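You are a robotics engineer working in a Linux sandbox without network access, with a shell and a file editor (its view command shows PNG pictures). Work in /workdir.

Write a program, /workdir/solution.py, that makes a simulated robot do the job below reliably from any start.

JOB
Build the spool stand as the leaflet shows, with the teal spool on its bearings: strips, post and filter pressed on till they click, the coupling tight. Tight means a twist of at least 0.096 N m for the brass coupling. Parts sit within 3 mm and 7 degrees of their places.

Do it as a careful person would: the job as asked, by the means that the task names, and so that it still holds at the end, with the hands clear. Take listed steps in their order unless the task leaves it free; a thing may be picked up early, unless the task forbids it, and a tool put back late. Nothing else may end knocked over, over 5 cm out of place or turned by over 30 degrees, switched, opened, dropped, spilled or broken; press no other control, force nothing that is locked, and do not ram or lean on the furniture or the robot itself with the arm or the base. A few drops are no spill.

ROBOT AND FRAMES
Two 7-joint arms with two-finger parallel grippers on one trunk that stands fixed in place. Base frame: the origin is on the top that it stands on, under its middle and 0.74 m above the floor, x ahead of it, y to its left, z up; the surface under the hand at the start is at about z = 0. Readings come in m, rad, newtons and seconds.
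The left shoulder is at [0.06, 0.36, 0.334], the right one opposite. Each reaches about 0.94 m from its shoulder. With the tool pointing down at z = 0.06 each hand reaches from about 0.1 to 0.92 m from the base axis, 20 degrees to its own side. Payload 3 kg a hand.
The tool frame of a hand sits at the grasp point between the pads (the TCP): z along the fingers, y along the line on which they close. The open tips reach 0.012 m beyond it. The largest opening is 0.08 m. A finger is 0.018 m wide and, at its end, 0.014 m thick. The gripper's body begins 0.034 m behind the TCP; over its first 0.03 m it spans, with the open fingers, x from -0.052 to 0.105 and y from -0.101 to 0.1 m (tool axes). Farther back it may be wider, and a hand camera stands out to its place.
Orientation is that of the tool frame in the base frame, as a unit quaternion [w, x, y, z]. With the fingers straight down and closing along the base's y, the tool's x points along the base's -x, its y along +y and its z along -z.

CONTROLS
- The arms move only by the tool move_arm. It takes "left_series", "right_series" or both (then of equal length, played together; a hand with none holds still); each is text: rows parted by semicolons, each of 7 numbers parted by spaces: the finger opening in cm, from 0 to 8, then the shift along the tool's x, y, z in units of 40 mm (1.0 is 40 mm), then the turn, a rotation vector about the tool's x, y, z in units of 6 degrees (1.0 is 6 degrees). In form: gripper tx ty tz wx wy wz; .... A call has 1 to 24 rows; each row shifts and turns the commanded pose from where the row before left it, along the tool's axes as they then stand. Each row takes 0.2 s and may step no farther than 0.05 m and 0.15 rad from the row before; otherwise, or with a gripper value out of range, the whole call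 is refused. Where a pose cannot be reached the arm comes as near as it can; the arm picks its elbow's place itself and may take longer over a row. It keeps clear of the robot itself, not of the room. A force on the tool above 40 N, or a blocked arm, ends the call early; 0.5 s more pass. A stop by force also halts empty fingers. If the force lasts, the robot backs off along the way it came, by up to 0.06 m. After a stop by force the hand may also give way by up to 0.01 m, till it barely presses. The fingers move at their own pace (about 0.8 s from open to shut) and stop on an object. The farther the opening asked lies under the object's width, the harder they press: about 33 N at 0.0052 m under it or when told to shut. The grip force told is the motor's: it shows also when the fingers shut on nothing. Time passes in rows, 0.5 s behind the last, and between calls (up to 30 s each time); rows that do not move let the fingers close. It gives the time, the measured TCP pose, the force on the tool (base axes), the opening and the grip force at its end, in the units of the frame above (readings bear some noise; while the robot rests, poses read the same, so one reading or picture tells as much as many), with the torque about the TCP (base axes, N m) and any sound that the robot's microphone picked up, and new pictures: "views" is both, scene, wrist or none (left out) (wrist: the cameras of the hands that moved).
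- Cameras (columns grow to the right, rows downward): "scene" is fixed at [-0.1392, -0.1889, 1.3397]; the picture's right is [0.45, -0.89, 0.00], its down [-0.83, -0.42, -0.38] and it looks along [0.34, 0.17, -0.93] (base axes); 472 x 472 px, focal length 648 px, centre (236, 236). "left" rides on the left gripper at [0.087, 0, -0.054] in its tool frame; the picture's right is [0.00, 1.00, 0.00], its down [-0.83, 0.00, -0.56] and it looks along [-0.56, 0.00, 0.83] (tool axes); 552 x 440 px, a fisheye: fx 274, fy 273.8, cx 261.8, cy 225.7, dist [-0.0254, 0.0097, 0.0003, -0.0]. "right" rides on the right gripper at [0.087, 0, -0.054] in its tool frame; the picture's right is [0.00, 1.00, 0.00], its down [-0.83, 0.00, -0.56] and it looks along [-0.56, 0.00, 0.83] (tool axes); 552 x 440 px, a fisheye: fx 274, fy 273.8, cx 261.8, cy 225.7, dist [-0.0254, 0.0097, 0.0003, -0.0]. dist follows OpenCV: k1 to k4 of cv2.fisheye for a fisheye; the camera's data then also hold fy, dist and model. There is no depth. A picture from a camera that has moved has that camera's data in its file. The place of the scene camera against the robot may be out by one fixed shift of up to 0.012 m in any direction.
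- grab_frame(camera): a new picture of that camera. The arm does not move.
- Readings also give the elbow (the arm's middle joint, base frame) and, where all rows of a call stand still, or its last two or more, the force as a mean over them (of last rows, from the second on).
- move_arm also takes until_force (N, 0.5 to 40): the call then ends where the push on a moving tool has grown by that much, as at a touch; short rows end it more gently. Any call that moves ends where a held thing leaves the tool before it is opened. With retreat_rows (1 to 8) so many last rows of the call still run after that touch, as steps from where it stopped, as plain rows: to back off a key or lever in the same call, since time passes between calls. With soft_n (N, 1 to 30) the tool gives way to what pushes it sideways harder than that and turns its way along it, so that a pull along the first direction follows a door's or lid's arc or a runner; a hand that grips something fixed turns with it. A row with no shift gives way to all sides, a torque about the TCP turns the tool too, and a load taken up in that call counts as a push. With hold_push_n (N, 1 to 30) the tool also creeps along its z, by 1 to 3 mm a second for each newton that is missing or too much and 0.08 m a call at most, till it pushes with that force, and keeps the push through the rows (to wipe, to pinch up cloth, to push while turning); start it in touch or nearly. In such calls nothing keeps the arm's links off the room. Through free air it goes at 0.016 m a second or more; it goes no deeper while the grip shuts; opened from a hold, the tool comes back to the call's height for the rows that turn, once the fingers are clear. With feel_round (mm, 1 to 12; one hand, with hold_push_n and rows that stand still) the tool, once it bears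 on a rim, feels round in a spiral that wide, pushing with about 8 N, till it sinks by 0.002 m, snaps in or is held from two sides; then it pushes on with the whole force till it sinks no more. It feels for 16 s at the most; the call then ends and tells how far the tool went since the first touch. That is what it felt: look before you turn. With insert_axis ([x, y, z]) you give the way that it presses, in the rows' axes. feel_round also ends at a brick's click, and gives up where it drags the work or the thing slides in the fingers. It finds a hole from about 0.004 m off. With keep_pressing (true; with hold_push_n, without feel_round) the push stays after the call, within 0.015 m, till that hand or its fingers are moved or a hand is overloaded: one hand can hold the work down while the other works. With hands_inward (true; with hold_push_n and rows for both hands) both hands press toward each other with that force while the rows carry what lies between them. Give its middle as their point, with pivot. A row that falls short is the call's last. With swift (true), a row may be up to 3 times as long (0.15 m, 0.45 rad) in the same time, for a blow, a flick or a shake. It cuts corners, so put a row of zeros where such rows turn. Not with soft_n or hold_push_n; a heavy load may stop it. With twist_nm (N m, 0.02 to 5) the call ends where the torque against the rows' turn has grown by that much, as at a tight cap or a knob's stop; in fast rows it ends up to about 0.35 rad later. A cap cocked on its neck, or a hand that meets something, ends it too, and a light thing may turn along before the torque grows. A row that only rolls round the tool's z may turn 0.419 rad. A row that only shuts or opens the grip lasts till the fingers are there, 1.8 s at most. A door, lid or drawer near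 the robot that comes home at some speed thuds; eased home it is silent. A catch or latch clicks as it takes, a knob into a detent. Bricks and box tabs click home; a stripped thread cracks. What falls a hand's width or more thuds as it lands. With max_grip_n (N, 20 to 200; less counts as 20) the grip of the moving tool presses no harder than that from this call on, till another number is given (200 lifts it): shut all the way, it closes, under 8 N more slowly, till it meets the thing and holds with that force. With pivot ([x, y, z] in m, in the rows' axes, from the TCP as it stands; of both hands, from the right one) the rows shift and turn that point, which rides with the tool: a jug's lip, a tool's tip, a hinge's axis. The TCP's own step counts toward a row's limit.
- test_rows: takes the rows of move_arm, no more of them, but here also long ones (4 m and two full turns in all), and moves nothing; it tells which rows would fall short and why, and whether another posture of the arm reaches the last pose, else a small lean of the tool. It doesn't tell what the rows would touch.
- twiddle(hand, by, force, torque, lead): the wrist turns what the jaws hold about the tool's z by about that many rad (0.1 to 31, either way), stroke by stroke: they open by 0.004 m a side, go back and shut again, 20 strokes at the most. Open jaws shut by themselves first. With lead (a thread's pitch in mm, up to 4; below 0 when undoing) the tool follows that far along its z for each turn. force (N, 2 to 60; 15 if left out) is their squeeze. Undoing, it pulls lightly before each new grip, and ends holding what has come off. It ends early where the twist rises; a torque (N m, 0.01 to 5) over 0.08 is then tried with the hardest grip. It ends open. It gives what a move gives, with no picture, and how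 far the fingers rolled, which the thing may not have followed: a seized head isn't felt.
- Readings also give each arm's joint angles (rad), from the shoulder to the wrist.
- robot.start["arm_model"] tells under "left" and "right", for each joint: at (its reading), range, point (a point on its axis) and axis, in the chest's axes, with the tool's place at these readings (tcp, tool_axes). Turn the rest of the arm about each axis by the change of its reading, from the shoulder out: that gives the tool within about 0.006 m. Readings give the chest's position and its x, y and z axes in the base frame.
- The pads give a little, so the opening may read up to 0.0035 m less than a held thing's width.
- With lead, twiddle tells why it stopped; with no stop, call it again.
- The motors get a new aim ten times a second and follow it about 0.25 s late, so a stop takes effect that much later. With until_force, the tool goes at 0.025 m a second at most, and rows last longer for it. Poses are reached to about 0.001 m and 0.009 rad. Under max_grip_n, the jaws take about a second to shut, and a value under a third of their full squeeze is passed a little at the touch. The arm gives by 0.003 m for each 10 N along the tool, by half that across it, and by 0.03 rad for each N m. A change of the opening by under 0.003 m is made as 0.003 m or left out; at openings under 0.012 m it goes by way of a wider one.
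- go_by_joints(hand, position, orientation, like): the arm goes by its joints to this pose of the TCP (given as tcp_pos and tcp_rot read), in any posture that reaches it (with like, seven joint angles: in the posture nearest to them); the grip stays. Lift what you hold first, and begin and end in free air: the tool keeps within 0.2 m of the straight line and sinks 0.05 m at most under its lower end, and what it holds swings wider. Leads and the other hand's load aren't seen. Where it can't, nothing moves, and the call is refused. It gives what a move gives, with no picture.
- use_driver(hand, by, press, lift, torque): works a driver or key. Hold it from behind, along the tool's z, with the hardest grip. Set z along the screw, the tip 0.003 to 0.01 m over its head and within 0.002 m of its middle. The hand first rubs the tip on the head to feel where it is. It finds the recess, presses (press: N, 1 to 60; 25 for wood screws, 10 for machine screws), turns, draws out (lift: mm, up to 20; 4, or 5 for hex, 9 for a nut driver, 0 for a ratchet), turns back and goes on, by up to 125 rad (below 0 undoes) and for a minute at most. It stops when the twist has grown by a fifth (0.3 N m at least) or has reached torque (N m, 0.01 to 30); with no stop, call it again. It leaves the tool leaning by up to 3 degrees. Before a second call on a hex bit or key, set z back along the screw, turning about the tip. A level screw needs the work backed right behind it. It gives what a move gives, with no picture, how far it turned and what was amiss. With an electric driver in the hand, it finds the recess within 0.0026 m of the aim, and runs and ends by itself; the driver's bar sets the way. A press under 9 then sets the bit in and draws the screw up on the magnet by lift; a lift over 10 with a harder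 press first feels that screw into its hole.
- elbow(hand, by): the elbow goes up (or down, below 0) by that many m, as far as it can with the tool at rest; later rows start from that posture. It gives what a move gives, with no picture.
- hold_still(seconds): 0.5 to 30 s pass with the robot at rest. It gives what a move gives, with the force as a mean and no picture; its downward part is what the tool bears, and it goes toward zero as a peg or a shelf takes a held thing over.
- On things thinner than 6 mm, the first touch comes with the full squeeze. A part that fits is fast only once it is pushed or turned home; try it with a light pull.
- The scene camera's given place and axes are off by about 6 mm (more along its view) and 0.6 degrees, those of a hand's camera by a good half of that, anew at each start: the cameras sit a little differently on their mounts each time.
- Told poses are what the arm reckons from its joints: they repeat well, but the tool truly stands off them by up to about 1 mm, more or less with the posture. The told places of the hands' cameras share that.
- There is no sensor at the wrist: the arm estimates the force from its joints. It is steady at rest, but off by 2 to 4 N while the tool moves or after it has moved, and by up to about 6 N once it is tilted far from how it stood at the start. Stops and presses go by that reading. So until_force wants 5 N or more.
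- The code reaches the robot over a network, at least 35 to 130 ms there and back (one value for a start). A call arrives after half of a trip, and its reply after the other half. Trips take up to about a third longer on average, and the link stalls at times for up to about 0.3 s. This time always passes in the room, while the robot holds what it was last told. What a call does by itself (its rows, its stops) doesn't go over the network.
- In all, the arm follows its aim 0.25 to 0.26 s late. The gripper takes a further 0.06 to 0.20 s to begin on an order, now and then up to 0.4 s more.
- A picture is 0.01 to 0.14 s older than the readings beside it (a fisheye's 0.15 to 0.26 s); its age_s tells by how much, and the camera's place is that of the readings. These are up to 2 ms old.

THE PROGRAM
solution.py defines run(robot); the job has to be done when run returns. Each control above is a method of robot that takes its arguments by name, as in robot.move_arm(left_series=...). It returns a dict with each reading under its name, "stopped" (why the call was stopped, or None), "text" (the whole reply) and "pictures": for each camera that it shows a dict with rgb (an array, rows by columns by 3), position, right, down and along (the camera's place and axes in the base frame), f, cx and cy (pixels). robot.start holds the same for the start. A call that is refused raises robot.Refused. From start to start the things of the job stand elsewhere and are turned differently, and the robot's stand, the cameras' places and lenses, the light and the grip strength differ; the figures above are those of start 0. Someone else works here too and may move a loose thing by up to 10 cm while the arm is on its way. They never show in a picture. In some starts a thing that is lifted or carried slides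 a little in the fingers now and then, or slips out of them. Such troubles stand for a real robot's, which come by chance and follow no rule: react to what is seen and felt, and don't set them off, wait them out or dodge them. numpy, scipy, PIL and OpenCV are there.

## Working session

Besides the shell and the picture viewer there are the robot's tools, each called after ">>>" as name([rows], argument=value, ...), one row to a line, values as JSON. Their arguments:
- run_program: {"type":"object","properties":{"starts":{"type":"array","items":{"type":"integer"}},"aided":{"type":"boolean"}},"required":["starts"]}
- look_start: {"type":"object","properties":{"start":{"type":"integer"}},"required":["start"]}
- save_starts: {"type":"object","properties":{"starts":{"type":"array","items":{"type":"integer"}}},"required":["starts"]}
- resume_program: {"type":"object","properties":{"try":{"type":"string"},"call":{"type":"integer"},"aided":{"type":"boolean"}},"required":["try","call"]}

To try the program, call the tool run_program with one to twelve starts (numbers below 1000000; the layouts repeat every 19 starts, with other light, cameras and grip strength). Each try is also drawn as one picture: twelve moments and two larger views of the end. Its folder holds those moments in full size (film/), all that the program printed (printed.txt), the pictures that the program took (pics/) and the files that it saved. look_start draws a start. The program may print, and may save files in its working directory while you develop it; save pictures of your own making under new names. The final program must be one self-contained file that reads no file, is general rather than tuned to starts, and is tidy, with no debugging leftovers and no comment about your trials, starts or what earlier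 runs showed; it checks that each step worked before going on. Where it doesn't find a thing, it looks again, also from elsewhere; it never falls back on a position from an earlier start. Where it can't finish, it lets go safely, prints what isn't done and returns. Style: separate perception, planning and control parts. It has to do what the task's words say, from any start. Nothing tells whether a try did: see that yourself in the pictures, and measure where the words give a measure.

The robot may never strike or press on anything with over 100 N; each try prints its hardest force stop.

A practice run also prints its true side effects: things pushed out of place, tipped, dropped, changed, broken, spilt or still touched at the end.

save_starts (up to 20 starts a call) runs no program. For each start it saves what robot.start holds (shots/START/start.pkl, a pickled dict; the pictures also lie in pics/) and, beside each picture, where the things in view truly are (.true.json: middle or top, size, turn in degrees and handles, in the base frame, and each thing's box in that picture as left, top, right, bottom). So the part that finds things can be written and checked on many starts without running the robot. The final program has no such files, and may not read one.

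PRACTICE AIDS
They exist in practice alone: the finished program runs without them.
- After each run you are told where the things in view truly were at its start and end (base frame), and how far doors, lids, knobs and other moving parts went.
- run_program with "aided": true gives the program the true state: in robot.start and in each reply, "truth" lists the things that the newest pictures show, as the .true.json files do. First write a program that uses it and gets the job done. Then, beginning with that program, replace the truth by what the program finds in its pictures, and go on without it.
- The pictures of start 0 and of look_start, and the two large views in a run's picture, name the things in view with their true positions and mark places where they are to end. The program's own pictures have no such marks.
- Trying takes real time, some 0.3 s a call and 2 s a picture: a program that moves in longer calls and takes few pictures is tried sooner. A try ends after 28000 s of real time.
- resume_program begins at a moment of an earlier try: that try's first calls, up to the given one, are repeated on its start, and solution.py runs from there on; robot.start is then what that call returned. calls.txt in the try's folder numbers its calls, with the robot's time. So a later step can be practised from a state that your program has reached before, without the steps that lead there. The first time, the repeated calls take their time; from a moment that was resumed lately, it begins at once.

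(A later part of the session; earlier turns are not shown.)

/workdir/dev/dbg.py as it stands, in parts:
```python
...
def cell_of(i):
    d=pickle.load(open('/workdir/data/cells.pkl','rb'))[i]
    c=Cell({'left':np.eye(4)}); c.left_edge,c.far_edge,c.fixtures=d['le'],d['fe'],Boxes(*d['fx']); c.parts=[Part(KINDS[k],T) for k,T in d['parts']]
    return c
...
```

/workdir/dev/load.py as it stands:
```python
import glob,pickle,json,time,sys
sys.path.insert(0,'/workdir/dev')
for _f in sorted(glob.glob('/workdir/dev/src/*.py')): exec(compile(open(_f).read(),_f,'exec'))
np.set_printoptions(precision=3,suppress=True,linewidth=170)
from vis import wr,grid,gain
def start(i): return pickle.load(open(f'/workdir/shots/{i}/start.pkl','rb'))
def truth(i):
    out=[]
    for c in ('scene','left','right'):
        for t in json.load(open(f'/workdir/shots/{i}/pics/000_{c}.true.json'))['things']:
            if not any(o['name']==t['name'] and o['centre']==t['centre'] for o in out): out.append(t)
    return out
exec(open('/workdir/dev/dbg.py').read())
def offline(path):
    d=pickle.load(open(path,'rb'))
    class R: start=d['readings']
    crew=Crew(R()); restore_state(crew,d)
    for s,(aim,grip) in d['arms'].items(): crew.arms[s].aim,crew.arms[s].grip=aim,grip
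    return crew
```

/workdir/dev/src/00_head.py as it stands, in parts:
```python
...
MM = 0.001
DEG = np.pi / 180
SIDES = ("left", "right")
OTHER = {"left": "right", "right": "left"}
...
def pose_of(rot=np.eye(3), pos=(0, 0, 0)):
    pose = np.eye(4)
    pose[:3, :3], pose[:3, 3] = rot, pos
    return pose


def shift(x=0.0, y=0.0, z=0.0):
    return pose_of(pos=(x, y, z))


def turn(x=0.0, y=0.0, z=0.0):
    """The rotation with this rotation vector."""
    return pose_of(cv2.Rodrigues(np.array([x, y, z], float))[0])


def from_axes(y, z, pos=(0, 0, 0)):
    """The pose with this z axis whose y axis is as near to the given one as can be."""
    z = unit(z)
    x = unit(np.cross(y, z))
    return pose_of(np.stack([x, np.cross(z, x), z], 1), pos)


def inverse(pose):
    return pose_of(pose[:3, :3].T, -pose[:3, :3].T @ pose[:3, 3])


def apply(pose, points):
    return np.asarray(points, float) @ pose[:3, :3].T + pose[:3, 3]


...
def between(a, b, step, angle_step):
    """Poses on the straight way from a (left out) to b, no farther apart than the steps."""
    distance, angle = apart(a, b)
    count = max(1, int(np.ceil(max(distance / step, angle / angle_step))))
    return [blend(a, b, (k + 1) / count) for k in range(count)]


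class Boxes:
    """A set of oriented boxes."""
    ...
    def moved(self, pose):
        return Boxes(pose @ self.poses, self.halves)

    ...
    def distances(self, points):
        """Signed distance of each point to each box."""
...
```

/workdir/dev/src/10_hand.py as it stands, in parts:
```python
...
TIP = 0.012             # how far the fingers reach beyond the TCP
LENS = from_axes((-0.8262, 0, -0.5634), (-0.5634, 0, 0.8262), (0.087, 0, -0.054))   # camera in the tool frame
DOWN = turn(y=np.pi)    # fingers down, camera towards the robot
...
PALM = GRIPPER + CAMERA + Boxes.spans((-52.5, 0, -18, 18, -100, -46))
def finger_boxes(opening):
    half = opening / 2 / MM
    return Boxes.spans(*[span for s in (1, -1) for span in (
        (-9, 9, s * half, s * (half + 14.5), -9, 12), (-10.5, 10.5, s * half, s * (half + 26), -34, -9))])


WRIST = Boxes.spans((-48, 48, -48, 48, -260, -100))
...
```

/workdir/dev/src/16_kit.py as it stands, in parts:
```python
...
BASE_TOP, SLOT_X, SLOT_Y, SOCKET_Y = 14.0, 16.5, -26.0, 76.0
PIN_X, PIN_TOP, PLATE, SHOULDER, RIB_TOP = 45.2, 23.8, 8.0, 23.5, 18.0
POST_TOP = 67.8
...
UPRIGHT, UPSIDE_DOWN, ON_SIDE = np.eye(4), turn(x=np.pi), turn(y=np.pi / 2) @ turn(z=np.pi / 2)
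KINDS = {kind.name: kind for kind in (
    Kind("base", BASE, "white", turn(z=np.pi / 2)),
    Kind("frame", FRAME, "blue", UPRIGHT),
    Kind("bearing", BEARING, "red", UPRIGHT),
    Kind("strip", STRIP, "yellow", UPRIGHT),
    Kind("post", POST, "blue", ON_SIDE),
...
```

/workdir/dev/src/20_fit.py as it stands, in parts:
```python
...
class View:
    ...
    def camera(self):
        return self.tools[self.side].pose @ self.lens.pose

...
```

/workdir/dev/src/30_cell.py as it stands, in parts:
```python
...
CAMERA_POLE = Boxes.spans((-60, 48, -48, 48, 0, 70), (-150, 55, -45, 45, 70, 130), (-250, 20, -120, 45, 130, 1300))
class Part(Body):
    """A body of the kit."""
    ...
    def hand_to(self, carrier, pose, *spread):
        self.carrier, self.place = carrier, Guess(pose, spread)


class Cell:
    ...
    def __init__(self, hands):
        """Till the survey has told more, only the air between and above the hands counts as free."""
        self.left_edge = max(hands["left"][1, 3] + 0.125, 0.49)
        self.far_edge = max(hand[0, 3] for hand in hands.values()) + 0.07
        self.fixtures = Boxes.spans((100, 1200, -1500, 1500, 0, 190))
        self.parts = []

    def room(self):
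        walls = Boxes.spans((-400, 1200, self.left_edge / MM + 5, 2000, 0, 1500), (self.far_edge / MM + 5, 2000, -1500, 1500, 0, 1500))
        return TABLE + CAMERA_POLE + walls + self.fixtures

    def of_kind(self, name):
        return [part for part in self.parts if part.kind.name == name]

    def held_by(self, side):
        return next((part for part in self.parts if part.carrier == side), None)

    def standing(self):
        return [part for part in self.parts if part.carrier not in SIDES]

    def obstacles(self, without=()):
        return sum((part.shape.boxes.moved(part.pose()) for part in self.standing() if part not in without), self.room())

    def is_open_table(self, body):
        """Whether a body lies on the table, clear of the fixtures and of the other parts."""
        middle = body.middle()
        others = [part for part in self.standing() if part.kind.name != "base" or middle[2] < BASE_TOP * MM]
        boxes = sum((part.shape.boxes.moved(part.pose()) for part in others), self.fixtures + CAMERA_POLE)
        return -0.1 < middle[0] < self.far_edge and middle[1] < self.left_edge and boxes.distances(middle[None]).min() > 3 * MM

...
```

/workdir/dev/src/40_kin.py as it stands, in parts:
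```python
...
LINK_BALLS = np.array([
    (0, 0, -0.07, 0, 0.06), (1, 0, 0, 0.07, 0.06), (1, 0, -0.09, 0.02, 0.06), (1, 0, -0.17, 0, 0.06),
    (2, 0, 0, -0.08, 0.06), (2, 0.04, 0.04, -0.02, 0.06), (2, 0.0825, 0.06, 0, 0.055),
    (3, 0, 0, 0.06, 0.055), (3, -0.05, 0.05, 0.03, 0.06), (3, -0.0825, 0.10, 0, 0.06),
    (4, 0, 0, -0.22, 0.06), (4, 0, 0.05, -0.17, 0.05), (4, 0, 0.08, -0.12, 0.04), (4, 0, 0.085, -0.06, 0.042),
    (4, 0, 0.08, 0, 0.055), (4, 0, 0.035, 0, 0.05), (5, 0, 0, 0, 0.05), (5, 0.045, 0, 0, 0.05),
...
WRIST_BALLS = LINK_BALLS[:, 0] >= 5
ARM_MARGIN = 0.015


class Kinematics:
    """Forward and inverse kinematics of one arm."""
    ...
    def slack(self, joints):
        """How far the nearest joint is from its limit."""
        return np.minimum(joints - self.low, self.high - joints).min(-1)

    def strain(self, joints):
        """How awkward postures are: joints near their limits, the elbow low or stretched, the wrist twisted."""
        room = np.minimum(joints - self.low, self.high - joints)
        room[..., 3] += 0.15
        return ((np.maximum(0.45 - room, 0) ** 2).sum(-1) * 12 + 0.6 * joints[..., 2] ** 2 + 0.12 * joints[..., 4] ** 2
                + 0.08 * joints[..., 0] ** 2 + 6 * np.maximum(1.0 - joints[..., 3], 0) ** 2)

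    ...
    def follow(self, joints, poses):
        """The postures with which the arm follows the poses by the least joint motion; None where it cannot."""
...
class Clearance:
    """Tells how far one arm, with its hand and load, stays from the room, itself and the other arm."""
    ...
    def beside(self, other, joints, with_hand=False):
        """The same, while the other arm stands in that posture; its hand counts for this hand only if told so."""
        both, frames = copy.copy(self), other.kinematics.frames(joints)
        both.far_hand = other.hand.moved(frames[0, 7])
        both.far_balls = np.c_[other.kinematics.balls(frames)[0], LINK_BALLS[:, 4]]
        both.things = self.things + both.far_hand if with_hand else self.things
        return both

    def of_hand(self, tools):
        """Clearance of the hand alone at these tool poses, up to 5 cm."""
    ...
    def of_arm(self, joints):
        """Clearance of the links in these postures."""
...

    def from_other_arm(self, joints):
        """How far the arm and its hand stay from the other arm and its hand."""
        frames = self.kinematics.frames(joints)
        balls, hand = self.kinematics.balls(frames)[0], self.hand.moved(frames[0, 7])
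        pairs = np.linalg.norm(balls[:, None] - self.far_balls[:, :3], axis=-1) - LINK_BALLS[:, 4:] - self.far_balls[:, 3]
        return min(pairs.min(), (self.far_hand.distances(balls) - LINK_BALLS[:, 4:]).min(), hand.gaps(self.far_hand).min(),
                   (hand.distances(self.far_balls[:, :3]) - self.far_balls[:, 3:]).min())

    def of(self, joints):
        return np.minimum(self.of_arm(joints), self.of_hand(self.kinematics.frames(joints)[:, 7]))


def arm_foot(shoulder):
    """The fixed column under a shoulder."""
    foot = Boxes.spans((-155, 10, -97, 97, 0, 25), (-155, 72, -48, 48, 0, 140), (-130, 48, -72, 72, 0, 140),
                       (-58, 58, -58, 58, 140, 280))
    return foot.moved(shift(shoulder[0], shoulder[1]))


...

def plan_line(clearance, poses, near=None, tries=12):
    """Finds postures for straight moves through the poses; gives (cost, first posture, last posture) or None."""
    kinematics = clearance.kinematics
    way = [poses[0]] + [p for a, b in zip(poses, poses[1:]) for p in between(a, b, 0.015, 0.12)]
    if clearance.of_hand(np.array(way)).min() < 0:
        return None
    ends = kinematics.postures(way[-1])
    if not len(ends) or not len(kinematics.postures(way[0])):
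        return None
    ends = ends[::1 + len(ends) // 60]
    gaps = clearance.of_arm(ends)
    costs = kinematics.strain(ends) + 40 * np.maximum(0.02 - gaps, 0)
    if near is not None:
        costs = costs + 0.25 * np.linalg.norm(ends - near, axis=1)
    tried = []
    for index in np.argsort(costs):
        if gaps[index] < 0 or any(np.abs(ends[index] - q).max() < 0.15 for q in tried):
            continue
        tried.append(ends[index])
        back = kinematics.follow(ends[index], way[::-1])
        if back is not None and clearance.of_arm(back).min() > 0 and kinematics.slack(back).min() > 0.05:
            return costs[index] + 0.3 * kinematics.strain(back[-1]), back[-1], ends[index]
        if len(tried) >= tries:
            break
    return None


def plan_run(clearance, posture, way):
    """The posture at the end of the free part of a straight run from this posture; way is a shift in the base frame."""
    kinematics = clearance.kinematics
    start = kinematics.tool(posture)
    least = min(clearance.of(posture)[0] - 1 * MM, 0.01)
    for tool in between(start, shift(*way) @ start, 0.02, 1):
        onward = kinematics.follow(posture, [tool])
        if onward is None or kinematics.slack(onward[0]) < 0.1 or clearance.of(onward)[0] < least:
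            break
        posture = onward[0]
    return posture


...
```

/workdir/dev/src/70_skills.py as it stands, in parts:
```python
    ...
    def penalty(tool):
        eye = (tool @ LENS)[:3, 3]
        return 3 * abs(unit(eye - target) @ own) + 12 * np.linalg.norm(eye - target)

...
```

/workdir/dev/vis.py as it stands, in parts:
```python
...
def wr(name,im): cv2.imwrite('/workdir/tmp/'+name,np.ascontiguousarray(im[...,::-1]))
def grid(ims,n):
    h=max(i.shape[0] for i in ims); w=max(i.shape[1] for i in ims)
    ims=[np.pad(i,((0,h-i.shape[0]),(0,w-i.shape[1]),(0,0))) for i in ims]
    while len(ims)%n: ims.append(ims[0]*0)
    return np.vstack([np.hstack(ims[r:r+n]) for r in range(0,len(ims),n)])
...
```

```bash
cd /workdir
cp -r dev/src dev/src_ctx5
python3 - <<'EOF'
p='/workdir/dev/src/40_kin.py'; s=open(p).read()
a=s.index("    def from_other_arm(self, joints):"); b=s.index("    def of(self, joints):")
s=s[:a]+'''    def from_other_arm(self, joints):
        """The room that the arm and its hand leave to the other arm and its hand."""
        frames = self.kinematics.frames(joints)
        balls, hand = self.kinematics.balls(frames)[0], self.hand.moved(frames[0, 7])
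        pairs = np.linalg.norm(balls[:, None] - self.far_balls[:, :3], axis=-1) - LINK_BALLS[:, 4:] - self.far_balls[:, 3]
        to_balls = min((self.far_hand.distances(balls) - LINK_BALLS[:, 4:]).min(),
                       (hand.distances(self.far_balls[:, :3]) - self.far_balls[:, 3:]).min())
        return min(pairs.min() - ARM_MARGIN, to_balls - 5 * MM, hand.gaps(self.far_hand).min())

'''+s[b:]
a=s.index("def plan_line("); b=s.index("def plan_run(")
s=s[:a]+'''class Line:
    """The postures with which an arm runs straight through some tool poses, and how awkward they are."""

    def __init__(self, clearance, postures, cost):
        self.clearance, self.postures, self.cost = clearance, postures, cost
        self.first, self.last = postures[0], postures[-1]


def plan_lines(clearance, poses, near=None, tries=5, variety=0.15):
    """Lines through the poses whose postures differ by that much, the easiest first."""
    kinematics = clearance.kinematics
    ends = kinematics.postures(poses[-1])
    if not len(ends) or clearance.of_hand(np.array(poses)).min() < 0 or not len(kinematics.postures(poses[0])):
        return
    way = [poses[0]] + [p for a, b in zip(poses, poses[1:]) for p in between(a, b, 0.015, 0.12)]
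    if clearance.of_hand(np.array(way)).min() < 0:
        return
    ends = ends[::1 + len(ends) // 60]
    gaps = clearance.of_arm(ends)
    costs = kinematics.strain(ends) + 40 * np.maximum(0.02 - gaps, 0)
    if near is not None:
        costs = costs + 0.25 * np.linalg.norm(ends - near, axis=1)
    tried = []
    for index in np.argsort(costs):
        if len(tried) < tries and gaps[index] > 0 and all(np.abs(ends[index] - q).max() > variety for q in tried):
            tried.append(ends[index])
            back = kinematics.follow(ends[index], way[::-1])
            if back is not None and clearance.of_arm(back).min() > 0 and kinematics.slack(back).min() > 0.05:
                yield Line(clearance, back[::-1], costs[index] + 0.3 * kinematics.strain(back[-1]))


def plan_line(clearance, poses, near=None, tries=5):
    return next(plan_lines(clearance, poses, near, tries), None)


def plan_together(lines, helping):
    """Of lines for one arm and lines for the other, the easiest two that leave each other room: (cost, line, line) or None."""
    def samples(line):
        return line.postures[np.linspace(0, len(line.postures) - 1, 4).astype(int)]

    if not lines or not helping:
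        return None
    own, other = (np.array([Kinematics.balls(line.clearance.kinematics.frames(line.last))[0] for line in group])
                  for group in (lines, helping))
    gaps = np.linalg.norm(own[:, None, :, None] - other[None, :, None], axis=-1) - LINK_BALLS[:, 4:] - LINK_BALLS[:, 4]
    gaps = gaps.min((2, 3)) - ARM_MARGIN
    costs = np.add.outer([line.cost for line in lines], [line.cost for line in helping]) + 40 * np.maximum(0.04 - gaps, 0)
    for a, b in zip(*np.unravel_index(np.argsort(costs, None), costs.shape)):
        if gaps[a, b] > ELBOW_ROOM and all(
                lines[a].clearance.beside(helping[b].clearance, far).from_other_arm(posture) > ELBOW_ROOM
                for far in (helping[b].last, helping[b].first) for posture in samples(lines[a])[::-1]):
            return costs[a, b], lines[a], helping[b]
    return None


'''+s[b:]
s=s.replace("ARM_MARGIN = 0.015\n","ARM_MARGIN = 0.015\nELBOW_ROOM = 0.010      # the least room between arms that work together\n")
open(p,'w').write(s)
EOF
cat > dev/src/45_grasps.py <<'EOF'
# ======================================================================================
# Planning: grasps and seats
# ======================================================================================

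X, Y, Z = np.eye(3)


class Grasp:
    """Where the tool is in a part's own frame, how wide the part is there, and how far the fingers open for it."""

    def __init__(self, tip, approach, camera, width, tilt=0.0, spare=8.0):
        """tip: the deepest point of the finger tips, in mm. A tilt above zero, in degrees, raises the camera."""
        raised = 9 * MM * abs(np.sin(tilt * DEG))
        square = from_axes(np.cross(approach, camera), approach, np.multiply(tip, MM))
        self.pose = square @ shift(z=-raised) @ turn(y=tilt * DEG) @ shift(z=-TIP)
        self.width, self.opening, self.tilt, self.camera = width * MM, min(width + spare, 80) * MM, tilt, camera

    def hand(self, opening):
        return (PALM + WRIST + finger_boxes(opening)).moved(self.pose)


def either_way(tip, approach, camera, width, tilts=(0, 20, -20)):
    """The grasp with the camera on either side, at several tilts."""
    return [Grasp(tip, approach, s * camera, width, tilt) for s in (1, -1) for tilt in tilts]


def spins(count):
    return [turn(z=2 * np.pi * k / count) for k in range(count)]


class Handling:
    """The grasps of a kind of part, and the turns that leave it the same.

    A hold is one with which it can be fitted, a pick one from which the other hand can take it with a hold, and a
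    spare grasp one that only serves to move it on the table.
    """

    def __init__(self, symmetries, holds, picks=(), spares=()):
        self.symmetries, self.holds, self.picks, self.spares = symmetries, holds, list(picks), list(spares)


def room_between(pick, hold, tool=None):
    """The room between the bodies of two hands on one part; none if their fingers meet. tool: where the pick truly is."""
    giver = pick.hand(pick.opening).moved(np.eye(4) if tool is None else tool @ inverse(pick.pose))
    gaps = giver.gaps(hold.hand(hold.opening))
    room = min(gaps[:-4].min(), gaps[:, :-4].min())
    return room if gaps.min() > 1.5 * MM and room > 6 * MM else 0


STRIP_PITCH = 6.5       # by how many degrees a strip is held up at one end while its other end goes on

HANDLING = {
    "base": Handling([UPRIGHT], [], spares=[Grasp((0, 91.2, 6), -Z, s * X, 9.6, tilt, 6) for s in (1, -1) for tilt in (0, 12, -12)]),
    "frame": Handling([UPRIGHT], [Grasp((0, 1, 4), -Y, s * X, 8, tilt, 7) for s in (1, -1) for tilt in (0, 15, -15)],
                      [Grasp((0, -9.5, 9.5), -Z, -Y, 28, tilt) for tilt in (-10, -20, -30)],
                      either_way((0, -9.5, 9.5), -Z, Y, 28) + either_way((0, -10.75, 1.2), -Z, X, 48.5)),
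    "bearing": Handling(spins(12), [Grasp((0, -10, -4.8), -Y, -Z, 22, tilt, 6) for tilt in (-20, -30)],
                        [Grasp((0, 0, -2.7), -Z, s * X, 22, 0, 6) for s in (1, -1)]),
    "strip": Handling(spins(2), [Grasp((end * 42, 6.5, 4.5), -Y, s * end * X, 9, -s * (lean + STRIP_PITCH), 7)
                                 for end in (1, -1) for s in (1, -1) for lean in (0, 12, 24)],
                      [Grasp((s * x, 0, 1.2), -Z, s * X, 28, tilt) for s in (1, -1) for x in (0, 30) for tilt in (0, -15, -28)],
                      [grasp for x in (0, 30) for grasp in either_way((x, 0, 1.2), -Z, X, 28, (0, 20, 35))]),
    "post": Handling(spins(2), [Grasp((0, 0, 52), -Z, s * X, 20, tilt) for s in (1, -1) for tilt in (0, 15)],
                     [Grasp((0, -7, 24), -Y, -Z, 26, tilt) for tilt in (0, -15, -28)],
                     [grasp for z in (20, 48) for grasp in either_way((0, -7, z), -Y, Z, 26)]),
    "coupling": Handling(spins(6), [Grasp((0, 0, 6.5), -Z, X, 18)],
                         [Grasp((0, -7, -4), -Y, -Z, 20.8, tilt) for tilt in (-10, -20)],
                         either_way((0, -7, 6), -Y, Z, 20.8) + either_way((0, -7, 11.5), -Y, X, 23)),
    "filter": Handling(spins(12), [Grasp((0, 0, 12), -Z, X, 22)],
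                       [Grasp((0, -8, 0), -Y, -Z, 22, tilt) for tilt in (-10, -20)],
                       either_way((0, -8, 11), -Y, Z, 22) + either_way((0, -8, 14), -Y, X, 28)),
    "spool": Handling(spins(24), [Grasp((0, 46, 0), -Y, s * X, 56, 0, 16) for s in (1, -1)]),
}


def strip_end(hold):
    """The end of the strip at which a hold is."""
    return np.sign(hold.pose[0, 3])


def pinches(end):
    """Grasps, in a frame's axes, that take frame and strip together over the pin at that end."""
    grasps = []
    for s, lean in itertools.product((1, -1), (20, 30, 42, 52)):
        grasps.append(Grasp((0, 0, 0), -Y, s * end * X, 27, -s * lean, 14))
        grasps[-1].pose = shift(end * 43 * MM, 2 * MM, 15 * MM) @ pose_of(grasps[-1].pose[:3, :3]) @ shift(z=-3 * MM)
    return grasps


def over_strip(hold, height, out):
    """The tool, in a frame's axes, over the end of the strip that was held; height of its tips and place across in mm."""
    end = strip_end(hold)
    tilt = np.sign(hold.tilt) * max(abs(hold.tilt), 12)
    return Grasp((end * 38, height, out), -Y, hold.camera, 27, tilt).pose


class Seat:
    """Where a part belongs on its carrier, and the way there: offsets in the carrier's axes, in mm, the farthest first."""

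    def __init__(self, step, carrier, pose, *way):
        self.step, self.name, self.carrier, self.pose, self.way = step, step[0], carrier, pose, np.array(way) * MM

    def at(self, offset=(0, 0, 0)):
        """The part's pose in the base frame when it stands off its place by that much."""
        return self.carrier.pose() @ shift(*offset) @ self.pose


# The leaflet's steps: the kind of part, and where there are several, the side of the base and the end of the frame.
STEPS = ([("frame", side) for side in (1, -1)] + [("bearing", side, end) for side in (1, -1) for end in (1, -1)]
         + [("strip", side) for side in (1, -1)] + [("post",), ("coupling",), ("filter",), ("spool",)])


def seat_of(cell, step):
    """The seat of a step whose carrier is in place."""
    name, side, end = (*step, 0, 0)[:3]
    if name == "frame":
        attitude = turn(z=np.pi * (side < 0)) @ from_axes(Z, X, ((SLOT_X - PLATE / 2) * MM, 0, (BASE_TOP + SHOULDER) * MM))
        return Seat(step, cell.base, shift(y=SLOT_Y * MM) @ attitude, (0, 0, 70), (0, 0, 0))
    if name == "bearing":
        pose = shift(end * PIN_X * MM, 0, 13 * MM) @ turn(y=np.pi)
        return Seat(step, cell.fitted["frame", side], pose, (0, 50, 19), (0, 0, 19), (0, 0, 0))
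    if name == "strip":
        return Seat(step, cell.fitted["frame", side], shift(z=RIB_TOP * MM), (0, 55, 14), (0, 0, 12), (0, 0, 6))
    if name == "post":
        return Seat(step, cell.base, shift(0, SOCKET_Y * MM, 3.5 * MM), (0, 0, 65), (0, 0, 0))
    if name == "coupling":
        return Seat(step, cell.fitted["post",], shift(z=POST_TOP * MM), (0, 0, 50), (0, 0, 0))
    if name == "filter":
        return Seat(step, cell.fitted["coupling",], shift(z=16 * MM), (0, 0, 45), (0, 0, 0))
    return Seat(step, cell.base, shift(0, SLOT_Y * MM, 116.4 * MM) @ from_axes(Z, X), (0, 0, 55), (0, 0, 0))


def pitched(hold):
    """The turn of a strip about its far hole that lifts the end which is held."""
    end = strip_end(hold)
    return shift(-end * PIN_X * MM) @ turn(z=end * STRIP_PITCH * DEG) @ shift(end * PIN_X * MM)


EOF
cat > dev/src/50_plans.py <<'EOF'
# ======================================================================================
# Planning: picking up, handing over and fitting
# ======================================================================================

PICK_HEIGHT = 0.065
HANDOVER_RUN = 0.055
PINCH_RUN = 0.045
TWIRL = Boxes([turn(z=k * np.pi / 6) @ shift(z=-0.082) for k in range(6)], [(0.105, 0.028, 0.048)] * 6)  # what a turning hand sweeps


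class Pick:
    """A way to come down on a part: the grasp is meant for the part turned by the symmetry."""

    def __init__(self, side, grasp, symmetry, line):
        self.side, self.grasp, self.symmetry, self.line, self.cost = side, grasp, symmetry, line, line.cost


class Fitting:
    """A way to bring a part to its seat; with a line and a tool pose in its frame's axes for the other hand, if that helps."""

    def __init__(self, cost, side, hold, symmetry, line, helping=None, pinch=None):
        self.cost, self.side, self.hold, self.symmetry, self.line = cost, side, hold, symmetry, line
        self.helping, self.pinch = helping, pinch


def cheapest(plans):
    return min((plan for plan in plans if plan), key=lambda plan: plan.cost, default=None)


def plan_pick(cell, kinematics, side, part, grasp, pose=None):
    """The easiest way to come down on the part, where it is or at that pose, with this grasp; or None."""
    clearance = Clearance(kinematics[side], grasp.opening, cell.obstacles([part]))
    plans = []
    for symmetry in HANDLING[part.kind.name].symmetries:
        tool = (part.pose() if pose is None else pose) @ symmetry @ grasp.pose
        upright = abs((tool @ turn(y=-grasp.tilt * DEG))[2, 2]) > 0.99 or part.kind.name == "spool"
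        line = tool[2, 2] < -0.75 and upright and plan_line(clearance, [shift(z=PICK_HEIGHT) @ tool, tool])
        plans.append(line and Pick(side, grasp, symmetry, line))
    return cheapest(plans)


def helping_lines(cell, kinematics, side, frames_and_ends):
    """The lines on which this hand can come to pinch a frame, each with its frame and grasp."""
    lines = {}
    for frame, end in frames_and_ends:
        for pinch in pinches(end):
            tool = frame.pose() @ pinch.pose
            clearance = Clearance(kinematics[side], pinch.opening, cell.obstacles(cell.rails()))
            for line in plan_lines(clearance, [tool @ shift(z=-PINCH_RUN), tool], tries=4, variety=0.4):
                lines[line] = frame, pinch
    return lines


def plan_fittings(cell, kinematics, seat, side, holds, part=None):
    """For each of the holds, the easiest way for this hand to fit a part. If the part is given, it is already in the hand."""
    fittings, helpers = [], {}
    things = cell.obstacles(cell.rails() if seat.name == "strip" else ())
    for hold in holds:
        in_part = inverse(part.place.pose) if part else hold.pose
        clearance = Clearance(kinematics[side], max(hold.opening, 0.041 * (seat.name == "strip")), things,
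                              TWIRL if seat.name == "coupling" else Boxes())
        ways = [(symmetry, [seat.at(offset) @ symmetry @ in_part for offset in seat.way]) for symmetry in HANDLING[seat.name].symmetries]
        ways = [(symmetry, tools) for symmetry, tools in ways if tools[0][2, 2] < (-0.95 if seat.name == "spool" else -0.75)]
        if seat.name == "strip":
            held = [seat.at(offset) @ pitched(hold) @ in_part for offset in seat.way]
            ways = [(UPRIGHT, held + [seat.carrier.pose() @ over_strip(hold, height, 16) for height in (27, -3)])]
            places = ((seat.carrier, -strip_end(hold)),)
        elif seat.name == "coupling":
            places = tuple((cell.fitted["frame", s], -s) for s in (1, -1))
        else:
            lines = [(symmetry, plan_line(clearance, tools), 2 * (1 + tools[0][2, 2])) for symmetry, tools in ways]
            fittings.append(cheapest(line and Fitting(line.cost + slant, side, hold, symmetry, line) for symmetry, line, slant in lines))
            continue
        lines = {line: symmetry for symmetry, tools in ways for line in plan_lines(clearance, tools, tries=4, variety=0.4)}
        if lines and places not in helpers:
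            helpers[places] = helping_lines(cell, kinematics, OTHER[side], places)
        both = lines and plan_together(list(lines), list(helpers[places]))
        if both:
            cost, line, helping = both
            fittings.append(Fitting(cost, side, hold, lines[line], line, helping, helpers[places][helping]))
    return sorted((fitting for fitting in fittings if fitting), key=lambda fitting: fitting.cost)


def plan_transfers(cell, kinematics, part, fittings, pose=None):
    """The ways to pick the part up for one of the fittings, as (cost, pick, fitting), the best first."""
    picks, plans = {}, []
    for fitting in fittings:
        ways = [(fitting.side, fitting.hold, 0.025)]
        ways += [(OTHER[fitting.side], grasp, room_between(grasp, fitting.hold)) for grasp in HANDLING[part.kind.name].picks]
        for side, grasp, room in ways:
            if room and (side, grasp) not in picks:
                picks[side, grasp] = plan_pick(cell, kinematics, side, part, grasp, pose)
            if room and picks[side, grasp]:
                plans.append((picks[side, grasp].cost + fitting.cost + 40 * max(0.025 - room, 0), picks[side, grasp], fitting))
    return sorted(plans, key=lambda plan: plan[0])


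def plan_handover(clearances, giver, in_part, hold, rng, wanted=12):
    """A pose in the air at which one hand can take the part from the other; in_part is the giver's tool in the part's frame.

    Gives (the part's pose, the giver's posture, the taker's posture before it closes in), or None.
    """
    taker, near = OTHER[giver], np.array([0.36, 0, 0.24])
    found = []
    for attempt in range(4000):
        place = near + rng.normal(size=3) * (0.05, 0.07, 0.03) * (1 + attempt / 1500)
        part = pose_of(Rotation.random(rng=rng).as_matrix(), place)
        tools = {giver: part @ in_part, taker: part @ hold.pose}
        if max(tool[2, 2] for tool in tools.values()) > -0.25 or tools["left"][1, 2] > tools["right"][1, 2]:
            continue
        if not all(len(clearances[side].kinematics.postures(tool, 0.3)) for side, tool in tools.items()):
            continue
        away = {side: tool @ shift(z=-HANDOVER_RUN) for side, tool in tools.items()}
        giving = plan_line(clearances[giver], [away[giver], tools[giver]], tries=2)
        taking = giving and plan_line(clearances[taker].beside(clearances[giver], giving.last), [away[taker], tools[taker]], tries=2)
        if taking:
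            found.append((giving.cost + taking.cost + 3 * np.linalg.norm(place - near), part, giving.last, taking.first))
        if len(found) >= wanted:
            break
    return min(found, key=lambda plan: plan[0])[1:] if found else None


def viewpoints(target, distances, slants):
    """Tool poses whose camera has the target well in sight, from these distances and angles off the vertical."""
    for yaw, distance, slant, low in itertools.product(np.arange(18) * 20 * DEG, distances, slants, (-15, 0, 15)):
        tilt = 34 + low - slant
        tool = turn(z=yaw) @ DOWN @ turn(y=tilt * DEG)
        if -28 <= tilt <= 40:
            yield shift(*target - apply(tool @ LENS @ turn(x=-low * DEG), (0, 0, distance))) @ tool


def plan_look(clearance, tools, penalty, near):
    """Of the tool poses, one that is easy to reach and has a small penalty; gives its posture or None."""
    tools = np.array(list(tools))
    tools = tools[clearance.of_hand(tools) > 10 * MM]
    options = []
    for tool in tools:
        postures = clearance.kinematics.postures(tool, 0.15)[:40:4]
        if len(postures):
            costs = penalty(tool) + clearance.kinematics.strain(postures) + 0.3 * np.linalg.norm(postures - near, axis=1)
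            options.append((costs.min(), postures[np.argsort(costs)]))
    for _, postures in sorted(options, key=lambda option: option[0]):
        free = clearance.of_arm(postures) > 10 * MM
        if free.any():
            return postures[free][0]
    return None


def rehearse(cell, kinematics, base_pose, names):
    """For the steps with these kinds of parts, what the easiest fitting would cost with the base at that pose."""
    model = cell.bare(base_pose)
    for step in STEPS:
        seat = seat_of(model, step)
        if seat.name in names:
            fittings = [cheapest(plan_fittings(model, kinematics, seat, side, HANDLING[seat.name].holds)) for side in SIDES]
            yield [fitting.cost if fitting else np.inf for fitting in fittings]
        model.seat(Part(KINDS[seat.name], UPRIGHT), seat)


EOF
python3 - <<'EOF'
p='/workdir/dev/src/30_cell.py'; s=open(p).read()
s=s.replace('''        self.parts = []

    def room(self):''','''        self.parts = []
        self.fitted = {}        # the part of each step that is done

    @property
    def base(self):
        return self.of_kind("base")[0]

    def bare(self, base_pose):
        """A cell like this one with only the spool in it, and the base at that pose."""
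        twin = copy.copy(self)
        twin.parts, twin.fitted = [Part(KINDS["base"], base_pose)] + self.of_kind("spool"), {}
        return twin

    def seat(self, part, seat):
        part.hand_to(seat.carrier, seat.pose, 0, 0)
        self.fitted[seat.step] = part
        if part not in self.parts:
            self.parts.append(part)

    def rails(self):
        """The frames in the base with what sits on them."""
        return [part for step, part in self.fitted.items() if step[0] in ("frame", "bearing", "strip")]

    def room(self):''')
open(p,'w').write(s)
EOF
cat > dev/t_plan.py <<'EOF'
exec(open('/workdir/dev/load.py').read())
ALL=('frame','bearing','strip','post','coupling','filter','spool')
for i in map(int,sys.argv[1:]):
    c=cell_of(i); c.fitted={}; st=start(i); K={s:Kinematics(s,st) for s in SIDES}
    t=time.time()
    r=list(rehearse(c,K,c.base.pose(),ALL))
    f=lambda v:'  - ' if v==np.inf else f'{v:4.1f}'
    print(f'{i:2d}',' |'.join(f(a)+f(b) for a,b in r),f'{time.time()-t:.0f}s',flush=True)
EOF
export OMP_NUM_THREADS=1 OPENBLAS_NUM_THREADS=1; (python3 dev/t_plan.py 0 1 2 3 4 5 6 7 8 9 > tmp/p1.txt 2>&1 &  python3 dev/t_plan.py 10 11 12 13 14 15 16 17 18 > tmp/p2.txt 2>&1; wait); cat tmp/p1.txt tmp/p2.txt
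```

```text
 0  0.9 0.2 | 0.6 0.2 |  -   -  | 3.7 1.5 | 0.5 0.3 | 0.3 0.3 |  -   -  | 3.3  -  | 0.2 0.1 |  -   -  | 0.3 0.1 | 0.7 0.3 3s
 1  0.1 0.1 | 0.1 0.1 |  -   -  | 0.7 1.1 | 0.6 0.2 | 0.3 0.3 | 0.5 0.6 | 0.6 0.4 | 0.1 0.0 |  -  2.3 | 0.1 0.0 | 0.1 0.1 3s
 2  0.1 0.1 | 0.1 0.1 | 0.4 0.4 | 0.3 0.7 | 0.9 0.6 | 0.4 1.0 | 0.8 0.4 | 0.8 0.3 | 0.0 0.1 | 3.3  -  | 0.0 0.1 | 0.2 0.1 3s
 3  0.1 0.1 | 0.1 0.1 | 0.6 0.4 | 0.5 0.6 | 0.7 0.5 | 0.5 0.8 | 0.6 0.5 | 1.0 0.5 | 0.1 0.1 |  -  0.2 | 0.1 0.1 | 0.1 0.1 3s
 4  0.1 0.0 | 0.1 0.1 | 0.2 0.2 |  -   -  | 0.4 1.1 | 0.4 0.7 | 1.5 0.2 | 1.5 0.3 | 0.0 0.1 | 1.4  -  | 0.0 0.1 | 0.1 0.1 3s
 5  0.1 0.1 | 0.1 0.0 | 0.4 0.7 | 0.3 1.0 | 0.9 0.3 | 0.6 0.6 | 0.7 8.1 | 0.8  -  | 0.1 0.1 |  -   -  | 0.1 0.1 | 0.1 0.1 3s
 6  0.1 0.1 | 0.1 0.1 | 0.8 0.5 | 0.6 0.9 | 0.6 0.3 | 0.4 0.4 | 0.7 0.5 | 0.6 0.8 | 0.1 0.0 |  -  3.5 | 0.1 0.0 | 0.2 0.1 3s
 7  0.1 0.2 | 0.1 0.4 | 0.7 0.3 | 0.4 0.2 | 1.0 2.2 | 0.7 2.4 | 0.7 1.5 |  -   -  |  -   -  |  -   -  | 0.2 2.1 | 0.2 0.3 2s
 8  0.0 0.1 | 0.0 0.1 | 1.2 0.3 | 0.8 0.3 | 0.8 0.3 | 0.4 0.4 | 1.0 0.8 | 0.9 1.2 | 0.0 0.1 | 0.9 1.3 | 0.0 0.1 | 0.0 0.1 3s
 9  0.7 0.3 | 1.3 0.4 | 0.2 0.4 | 0.3 0.7 |  -   -  |  -  1.3 |  -   -  |  -   -  | 1.0 0.2 |  -   -  |  -  0.2 | 1.0 0.3 2s
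10  0.1 0.2 | 0.2 0.5 | 0.2 0.3 | 0.3 0.3 |  -   -  | 4.4  -  | 2.3 1.6 |  -   -  | 0.4 0.2 | 3.6  -  | 1.7 0.1 | 0.1 0.9 2s
11  0.1 0.1 | 0.1 0.1 | 0.2 0.2 | 0.2 0.2 | 0.7  -  | 1.8 1.0 | 1.3 1.1 | 2.2 1.9 | 0.1 0.1 | 1.1  -  | 0.1 0.1 | 0.1 0.1 3s
12  0.1 0.1 | 0.1 0.1 | 0.5 0.6 | 0.3 1.0 | 0.9 0.3 | 0.5 0.4 | 1.8 1.4 | 0.9 0.6 | 0.1 0.1 |  -   -  | 0.1 0.1 | 0.1 0.1 3s
13  0.2 0.6 | 0.2 0.4 | 0.4 2.2 |  -   -  |  -   -  | 0.6 0.2 |  -   -  |  -   -  | 0.1 0.2 |  -   -  | 0.1 0.3 | 0.2 0.6 1s
14  0.1 0.1 | 0.1 0.1 | 0.5 0.7 | 0.4 1.2 | 0.5 0.3 | 0.3 0.5 | 0.8 1.3 | 0.9 1.5 | 0.1 0.1 |  -  0.3 | 0.1 0.1 | 0.1 0.1 3s
15  0.1 0.1 | 0.1 0.1 | 1.5 0.4 | 0.6 0.5 | 0.4 0.5 | 0.3 1.2 | 1.5 1.6 | 3.7 1.3 | 0.2 1.2 | 0.3 1.7 | 0.5 2.1 | 0.1 0.1 3s
16  0.1 0.1 | 0.1 0.1 | 0.5 0.4 | 0.3 0.6 | 0.9 0.5 | 0.6 0.8 | 0.6 1.5 | 0.7  -  | 0.1 0.1 |  -  0.3 | 0.1 0.1 | 0.1 0.1 3s
17  0.3 0.2 | 0.2 0.1 | 1.7  -  | 0.4  -  | 1.0 0.3 | 2.3 0.3 | 1.5 0.5 | 0.2 0.2 | 2.4 0.2 |  -  1.2 |  -  0.2 | 0.1 0.1 3s
18  0.1 0.1 | 0.1 0.1 | 0.6 0.5 | 0.4 0.8 | 0.4 0.4 | 0.4 0.7 | 0.7 0.7 | 0.7 0.4 | 0.1 0.0 | 1.4  -  | 0.1 0.0 | 0.1 0.1 3s
```

```bash
cd /workdir; python3 - <<'EOF'
p='/workdir/dev/src/45_grasps.py'; s=open(p).read()
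s=s.replace('''def over_strip(''','''def presses(end):
    """Ways, in a frame's axes, to set the shut fingers on its top edge near that end."""
    grasps = []
    for heading, s, lean in itertools.product(np.arange(-100, 101, 40) * DEG, (1, -1), (25, 42)):
        outward = np.array([end * np.cos(heading), 0, np.sin(heading)])
        grasps.append(Grasp((end * 31 + 9 * abs(np.cos(heading)) * end, 13.5, 4) - 9 * np.cos(lean * DEG) * outward,
                            -Y, s * outward, 0, -s * lean, 0))
    return grasps


def over_strip(''')
open(p,'w').write(s)
p='/workdir/dev/src/50_plans.py'; s=open(p).read()
a=s.index("def helping_lines("); b=s.index("def plan_fittings(")
s=s[:a]+'''def helping_lines(cell, kinematics, side, grasps_of, places):
    """The lines on which this hand can come to the ends of frames, each with its frame and its grasp."""
    lines = {}
    for frame, end in places:
        for grasp in grasps_of(end):
            tool = frame.pose() @ grasp.pose
            start = tool @ shift(z=-PINCH_RUN) if grasp.width else shift(z=PINCH_RUN) @ tool
            clearance = Clearance(kinematics[side], grasp.opening, cell.obstacles(cell.rails()))
            for line in plan_lines(clearance, [start, tool], tries=3, variety=0.4):
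                lines[line] = frame, grasp
    return lines


'''+s[b:]
s=s.replace("places = ((seat.carrier, -strip_end(hold)),)","help_with = pinches, ((seat.carrier, -strip_end(hold)),)")
s=s.replace('''places = tuple((cell.fitted["frame", s], -s) for s in (1, -1))''','''help_with = presses, tuple((cell.fitted["frame", s], -s) for s in (1, -1))''')
s=s.replace('''        if lines and places not in helpers:
            helpers[places] = helping_lines(cell, kinematics, OTHER[side], places)
        both = lines and plan_together(list(lines), list(helpers[places]))''','''        if lines and help_with not in helpers:
            helpers[help_with] = helping_lines(cell, kinematics, OTHER[side], *help_with)
        both = lines and plan_together(list(lines), list(helpers[help_with]))''').replace("helpers[places][helping]","helpers[help_with][helping]")
open(p,'w').write(s)
EOF
export OMP_NUM_THREADS=1 OPENBLAS_NUM_THREADS=1; (python3 dev/t_plan.py 0 1 2 3 4 5 6 7 8 9 > tmp/p1.txt 2>&1 &  python3 dev/t_plan.py 10 11 12 13 14 15 16 17 18 > tmp/p2.txt 2>&1; wait); cat tmp/p1.txt tmp/p2.txt | cut -c1-3,84-104,120-
cat > dev/plot.py <<'EOF'
def plot_cell(c, title='', extra=(), S=620):
    """top view: x up, y left; x 0..0.62, y -0.45..0.55"""
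    im=np.full((int(0.62*S),int(1.0*S),3),245,np.uint8)
    y0=0.55 if c.left_edge<0.7 else 0.75
    P=lambda p:np.c_[(y0-p[:,1])*S,(0.62-p[:,0])*S]
    def boxes(B,col,fill=True,zmax=0.1):
        for T,h in zip(B.poses,B.halves):
            pts=apply(T,np.array(list(itertools.product((-1,1),repeat=3)))*h)
            if pts[:,2].min()>zmax: continue
            hull=cv2.convexHull(P(pts).astype(np.int32))
            cv2.fillPoly(im,[hull],col) if fill else cv2.polylines(im,[hull],True,col,1)
    L=c.fixtures
    boxes(Boxes(L.poses[2:],L.halves[2:]),(215,215,215)); boxes(CAMERA_POLE,(120,120,120),zmax=.2)
    for T in L.poses[:1]:
        a=apply(T,[(-.21,-.162,.1),(.21,-.162,.1)]); cv2.polylines(im,[P(a).astype(np.int32)],False,(0,0,0),2)
    for s in (1,-1): boxes(arm_foot((0.06,0.36*s)),(120,120,120))
    cols=dict(base=(200,190,160),frame=(40,70,220),bearing=(200,30,30),strip=(220,190,0),post=(90,140,255),coupling=(150,100,0),filter=(255,100,150),spool=(0,130,130))
    for p in c.parts:
        boxes(p.shape.boxes.moved(p.pose()),cols.get(p.kind.name,(150,150,150)))
    for B,col in extra: boxes(B,col,False)
    cv2.putText(im,title,(4,16),0,0.6,(0,0,0),2); cv2.rectangle(im,(0,0),(im.shape[1]-1,im.shape[0]-1),(0,0,0))
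    return im
EOF
cat > dev/t1.py <<'EOF'
exec(open('dev/load.py').read()); exec(open('dev/plot.py').read())
wr('a.png',grid([plot_cell(cell_of(i),str(i),S=400) for i in range(19)],4))
EOF
python3 dev/t1.py
```

```text
 0  0.2 0.1 |  -   -  | .3 3s
 1  0.1 0.0 | 2.1 3.2 | .1 4s
 2  0.0 0.1 | 1.9  -  | .1 4s
 3  0.1 0.1 | 0.2 0.2 | .1 4s
 4  0.0 0.1 | 1.4  -  | .1 4s
 5  0.1 0.1 |  -   -  | .1 4s
 6  0.1 0.0 | 2.9 3.2 | .1 4s
 7   -   -  |  -   -  | .3 2s
 8  0.0 0.1 |  -  4.6 | .1 5s
 9  1.0 0.2 |  -   -  | .3 2s
10  0.4 0.2 | 3.2  -  | .9 3s
11  0.1 0.1 |  -   -  | .1 4s
12  0.1 0.1 |  -   -  | .1 4s
13  0.1 0.2 |  -   -  | .6 1s
14  0.1 0.1 |  -   -  | .1 5s
15  0.2 1.2 | 0.3 1.7 | .1 3s
16  0.1 0.1 |  -   -  | .1 4s
17  2.4 0.2 |  -  0.9 | .1 3s
18  0.1 0.0 | 2.0 6.7 | .1 4s
```

View /workdir/tmp/a.png

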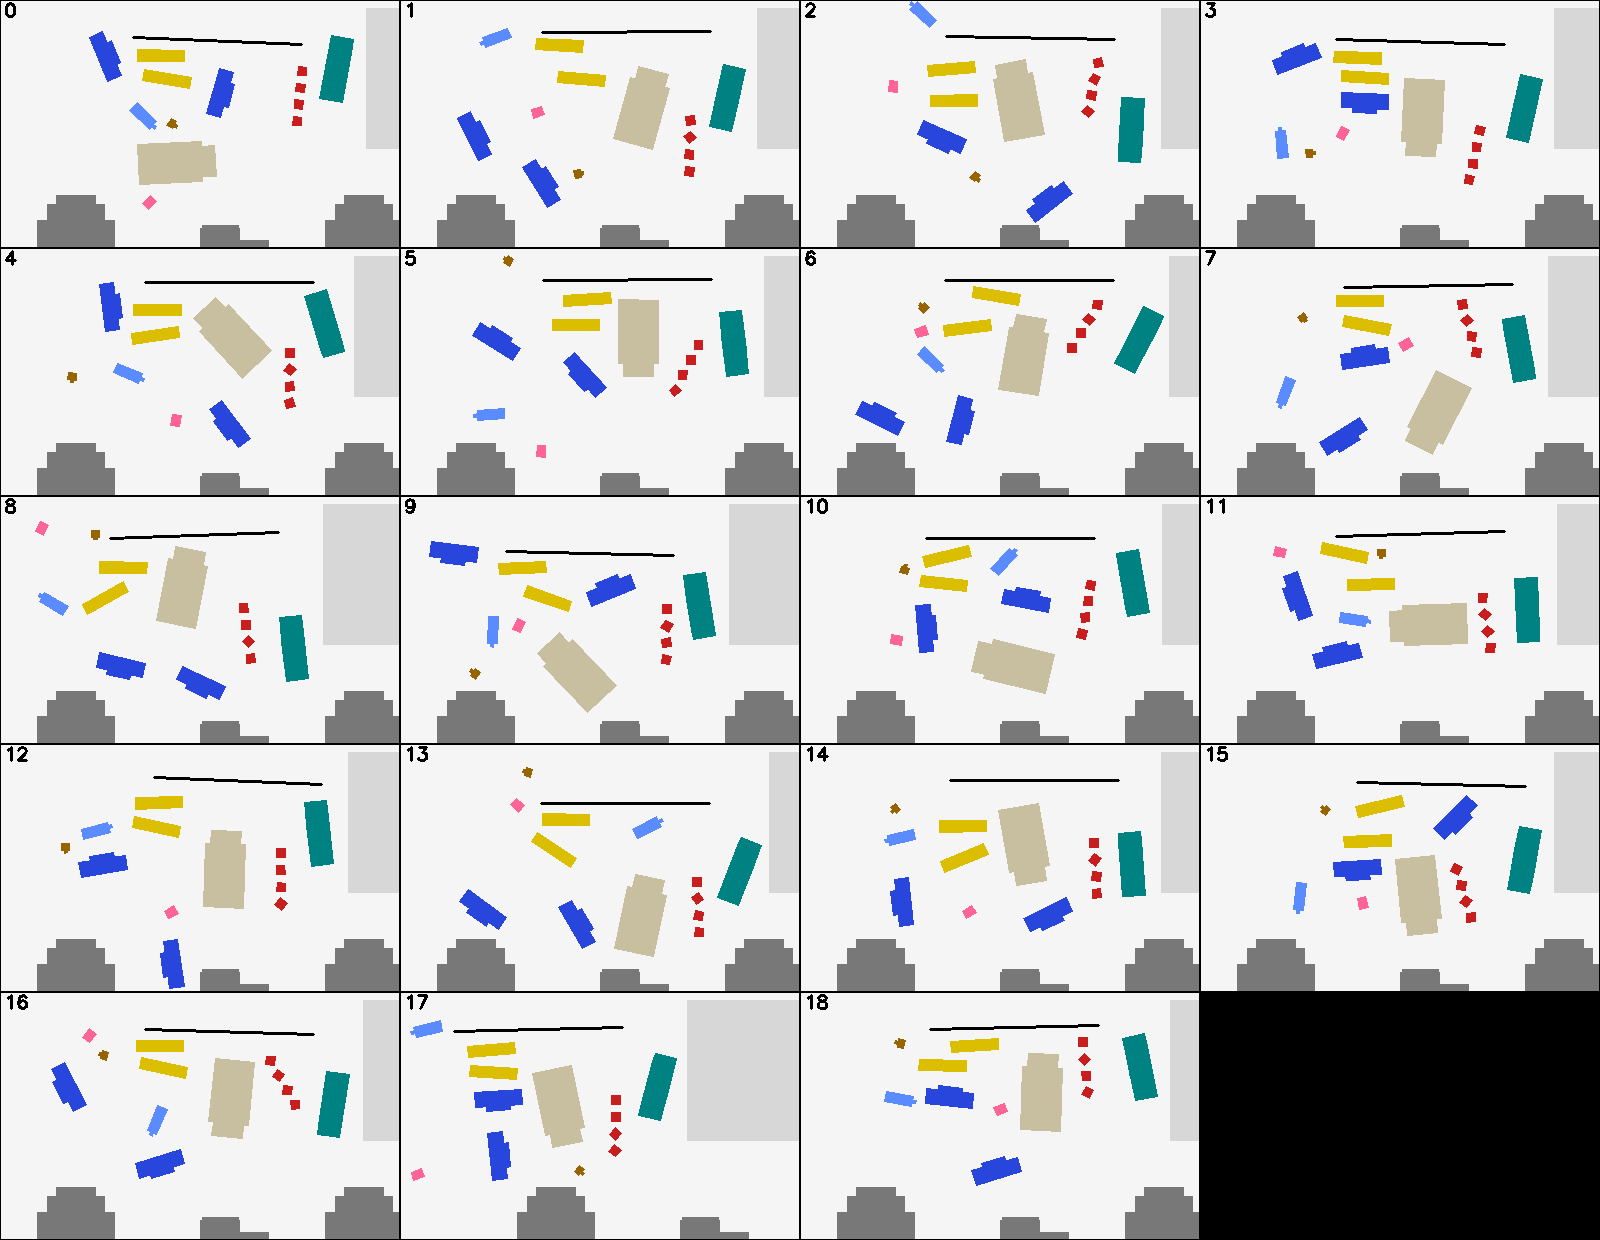

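```bash
cd /workdir; python3 - <<'EOF'
p='/workdir/dev/src/45_grasps.py'; s=open(p).read()
a=s.index("def presses("); b=s.index("def over_strip(")
s=s[:a]+'''def presses(end):
    """Ways, in a frame's axes, to set the lowest edge of the shut fingers on its top near that end."""
    grasps = []
    for heading, lean, spin in itertools.product(np.arange(-90, 91, 30) * DEG, (25, 40), spins(4)):
        grasp = Grasp((0, 0, 0), -Y, np.array([end * np.cos(heading), 0, np.sin(heading)]), 0, -lean, 0)
        attitude = pose_of(grasp.pose[:3, :3]) @ spin
        edge = spin[0, :3] * (9 * MM, 14 * MM, 0) + (0, 0, TIP)
        grasp.pose = shift(end * 40 * MM, 13.5 * MM, 4 * MM) @ attitude @ shift(*-edge)
        grasps.append(grasp)
    return grasps


'''+s[b:]
open(p,'w').write(s)
EOF
export OMP_NUM_THREADS=1 OPENBLAS_NUM_THREADS=1; (python3 dev/t_plan.py 0 1 2 3 4 5 6 7 8 9 > tmp/p1.txt 2>&1 &  python3 dev/t_plan.py 10 11 12 13 14 15 16 17 18 > tmp/p2.txt 2>&1; wait); cat tmp/p1.txt tmp/p2.txt | cut -c1-3,94-104,120- | paste - - - -
cat > dev/t1.py <<'EOF'
exec(open('dev/load.py').read())
for g in presses(1)[:8]:
    c=apply(g.pose,[(x*.009,y*.014,.012) for x in(1,-1) for y in (1,-1)]); print((c[np.argsort(c[:,1])[:2]]/MM).round(1).tolist(), g.pose[:3,2].round(2))
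EOF
python3 dev/t1.py
```

```text
 0   -   -  | .3 5s	 1  1.7 4.2 | .1 7s	 2  2.7  -  | .1 7s	 3  0.2 0.2 | .1 5s
 4  1.2  -  | .1 5s	 5   -   -  | .1 7s	 6  2.1 3.8 | .1 6s	 7   -   -  | .3 2s
 8  2.9 5.9 | .1 7s	 9   -   -  | .3 2s	10  2.9  -  | .9 4s	11  1.2  -  | .1 5s
12  2.1 4.4 | .1 6s	13   -   -  | .6 2s	14   -  0.2 | .1 5s	15  0.3 1.7 | .1 5s
16  0.2 0.1 | .1 5s	17   -  0.8 | .1 4s	18  2.0 3.8 | .1 6s	
[[54.0, 13.5, 4.0], [26.0, 13.5, 4.0]] [-0.   -0.91  0.42]
[[49.0, 13.5, 4.0], [31.0, 13.5, 4.0]] [-0.   -0.91  0.42]
[[54.0, 13.5, 4.0], [26.0, 13.5, 4.0]] [-0.   -0.91  0.42]
[[49.0, 13.5, 4.0], [31.0, 13.5, 4.0]] [-0.   -0.91  0.42]
[[54.0, 13.5, 4.0], [26.0, 13.5, 4.0]] [-0.   -0.77  0.64]
[[49.0, 13.5, 4.0], [31.0, 13.5, 4.0]] [-0.   -0.77  0.64]
[[54.0, 13.5, 4.0], [26.0, 13.5, 4.0]] [-0.   -0.77  0.64]
[[49.0, 13.5, 4.0], [31.0, 13.5, 4.0]] [-0.   -0.77  0.64]
```

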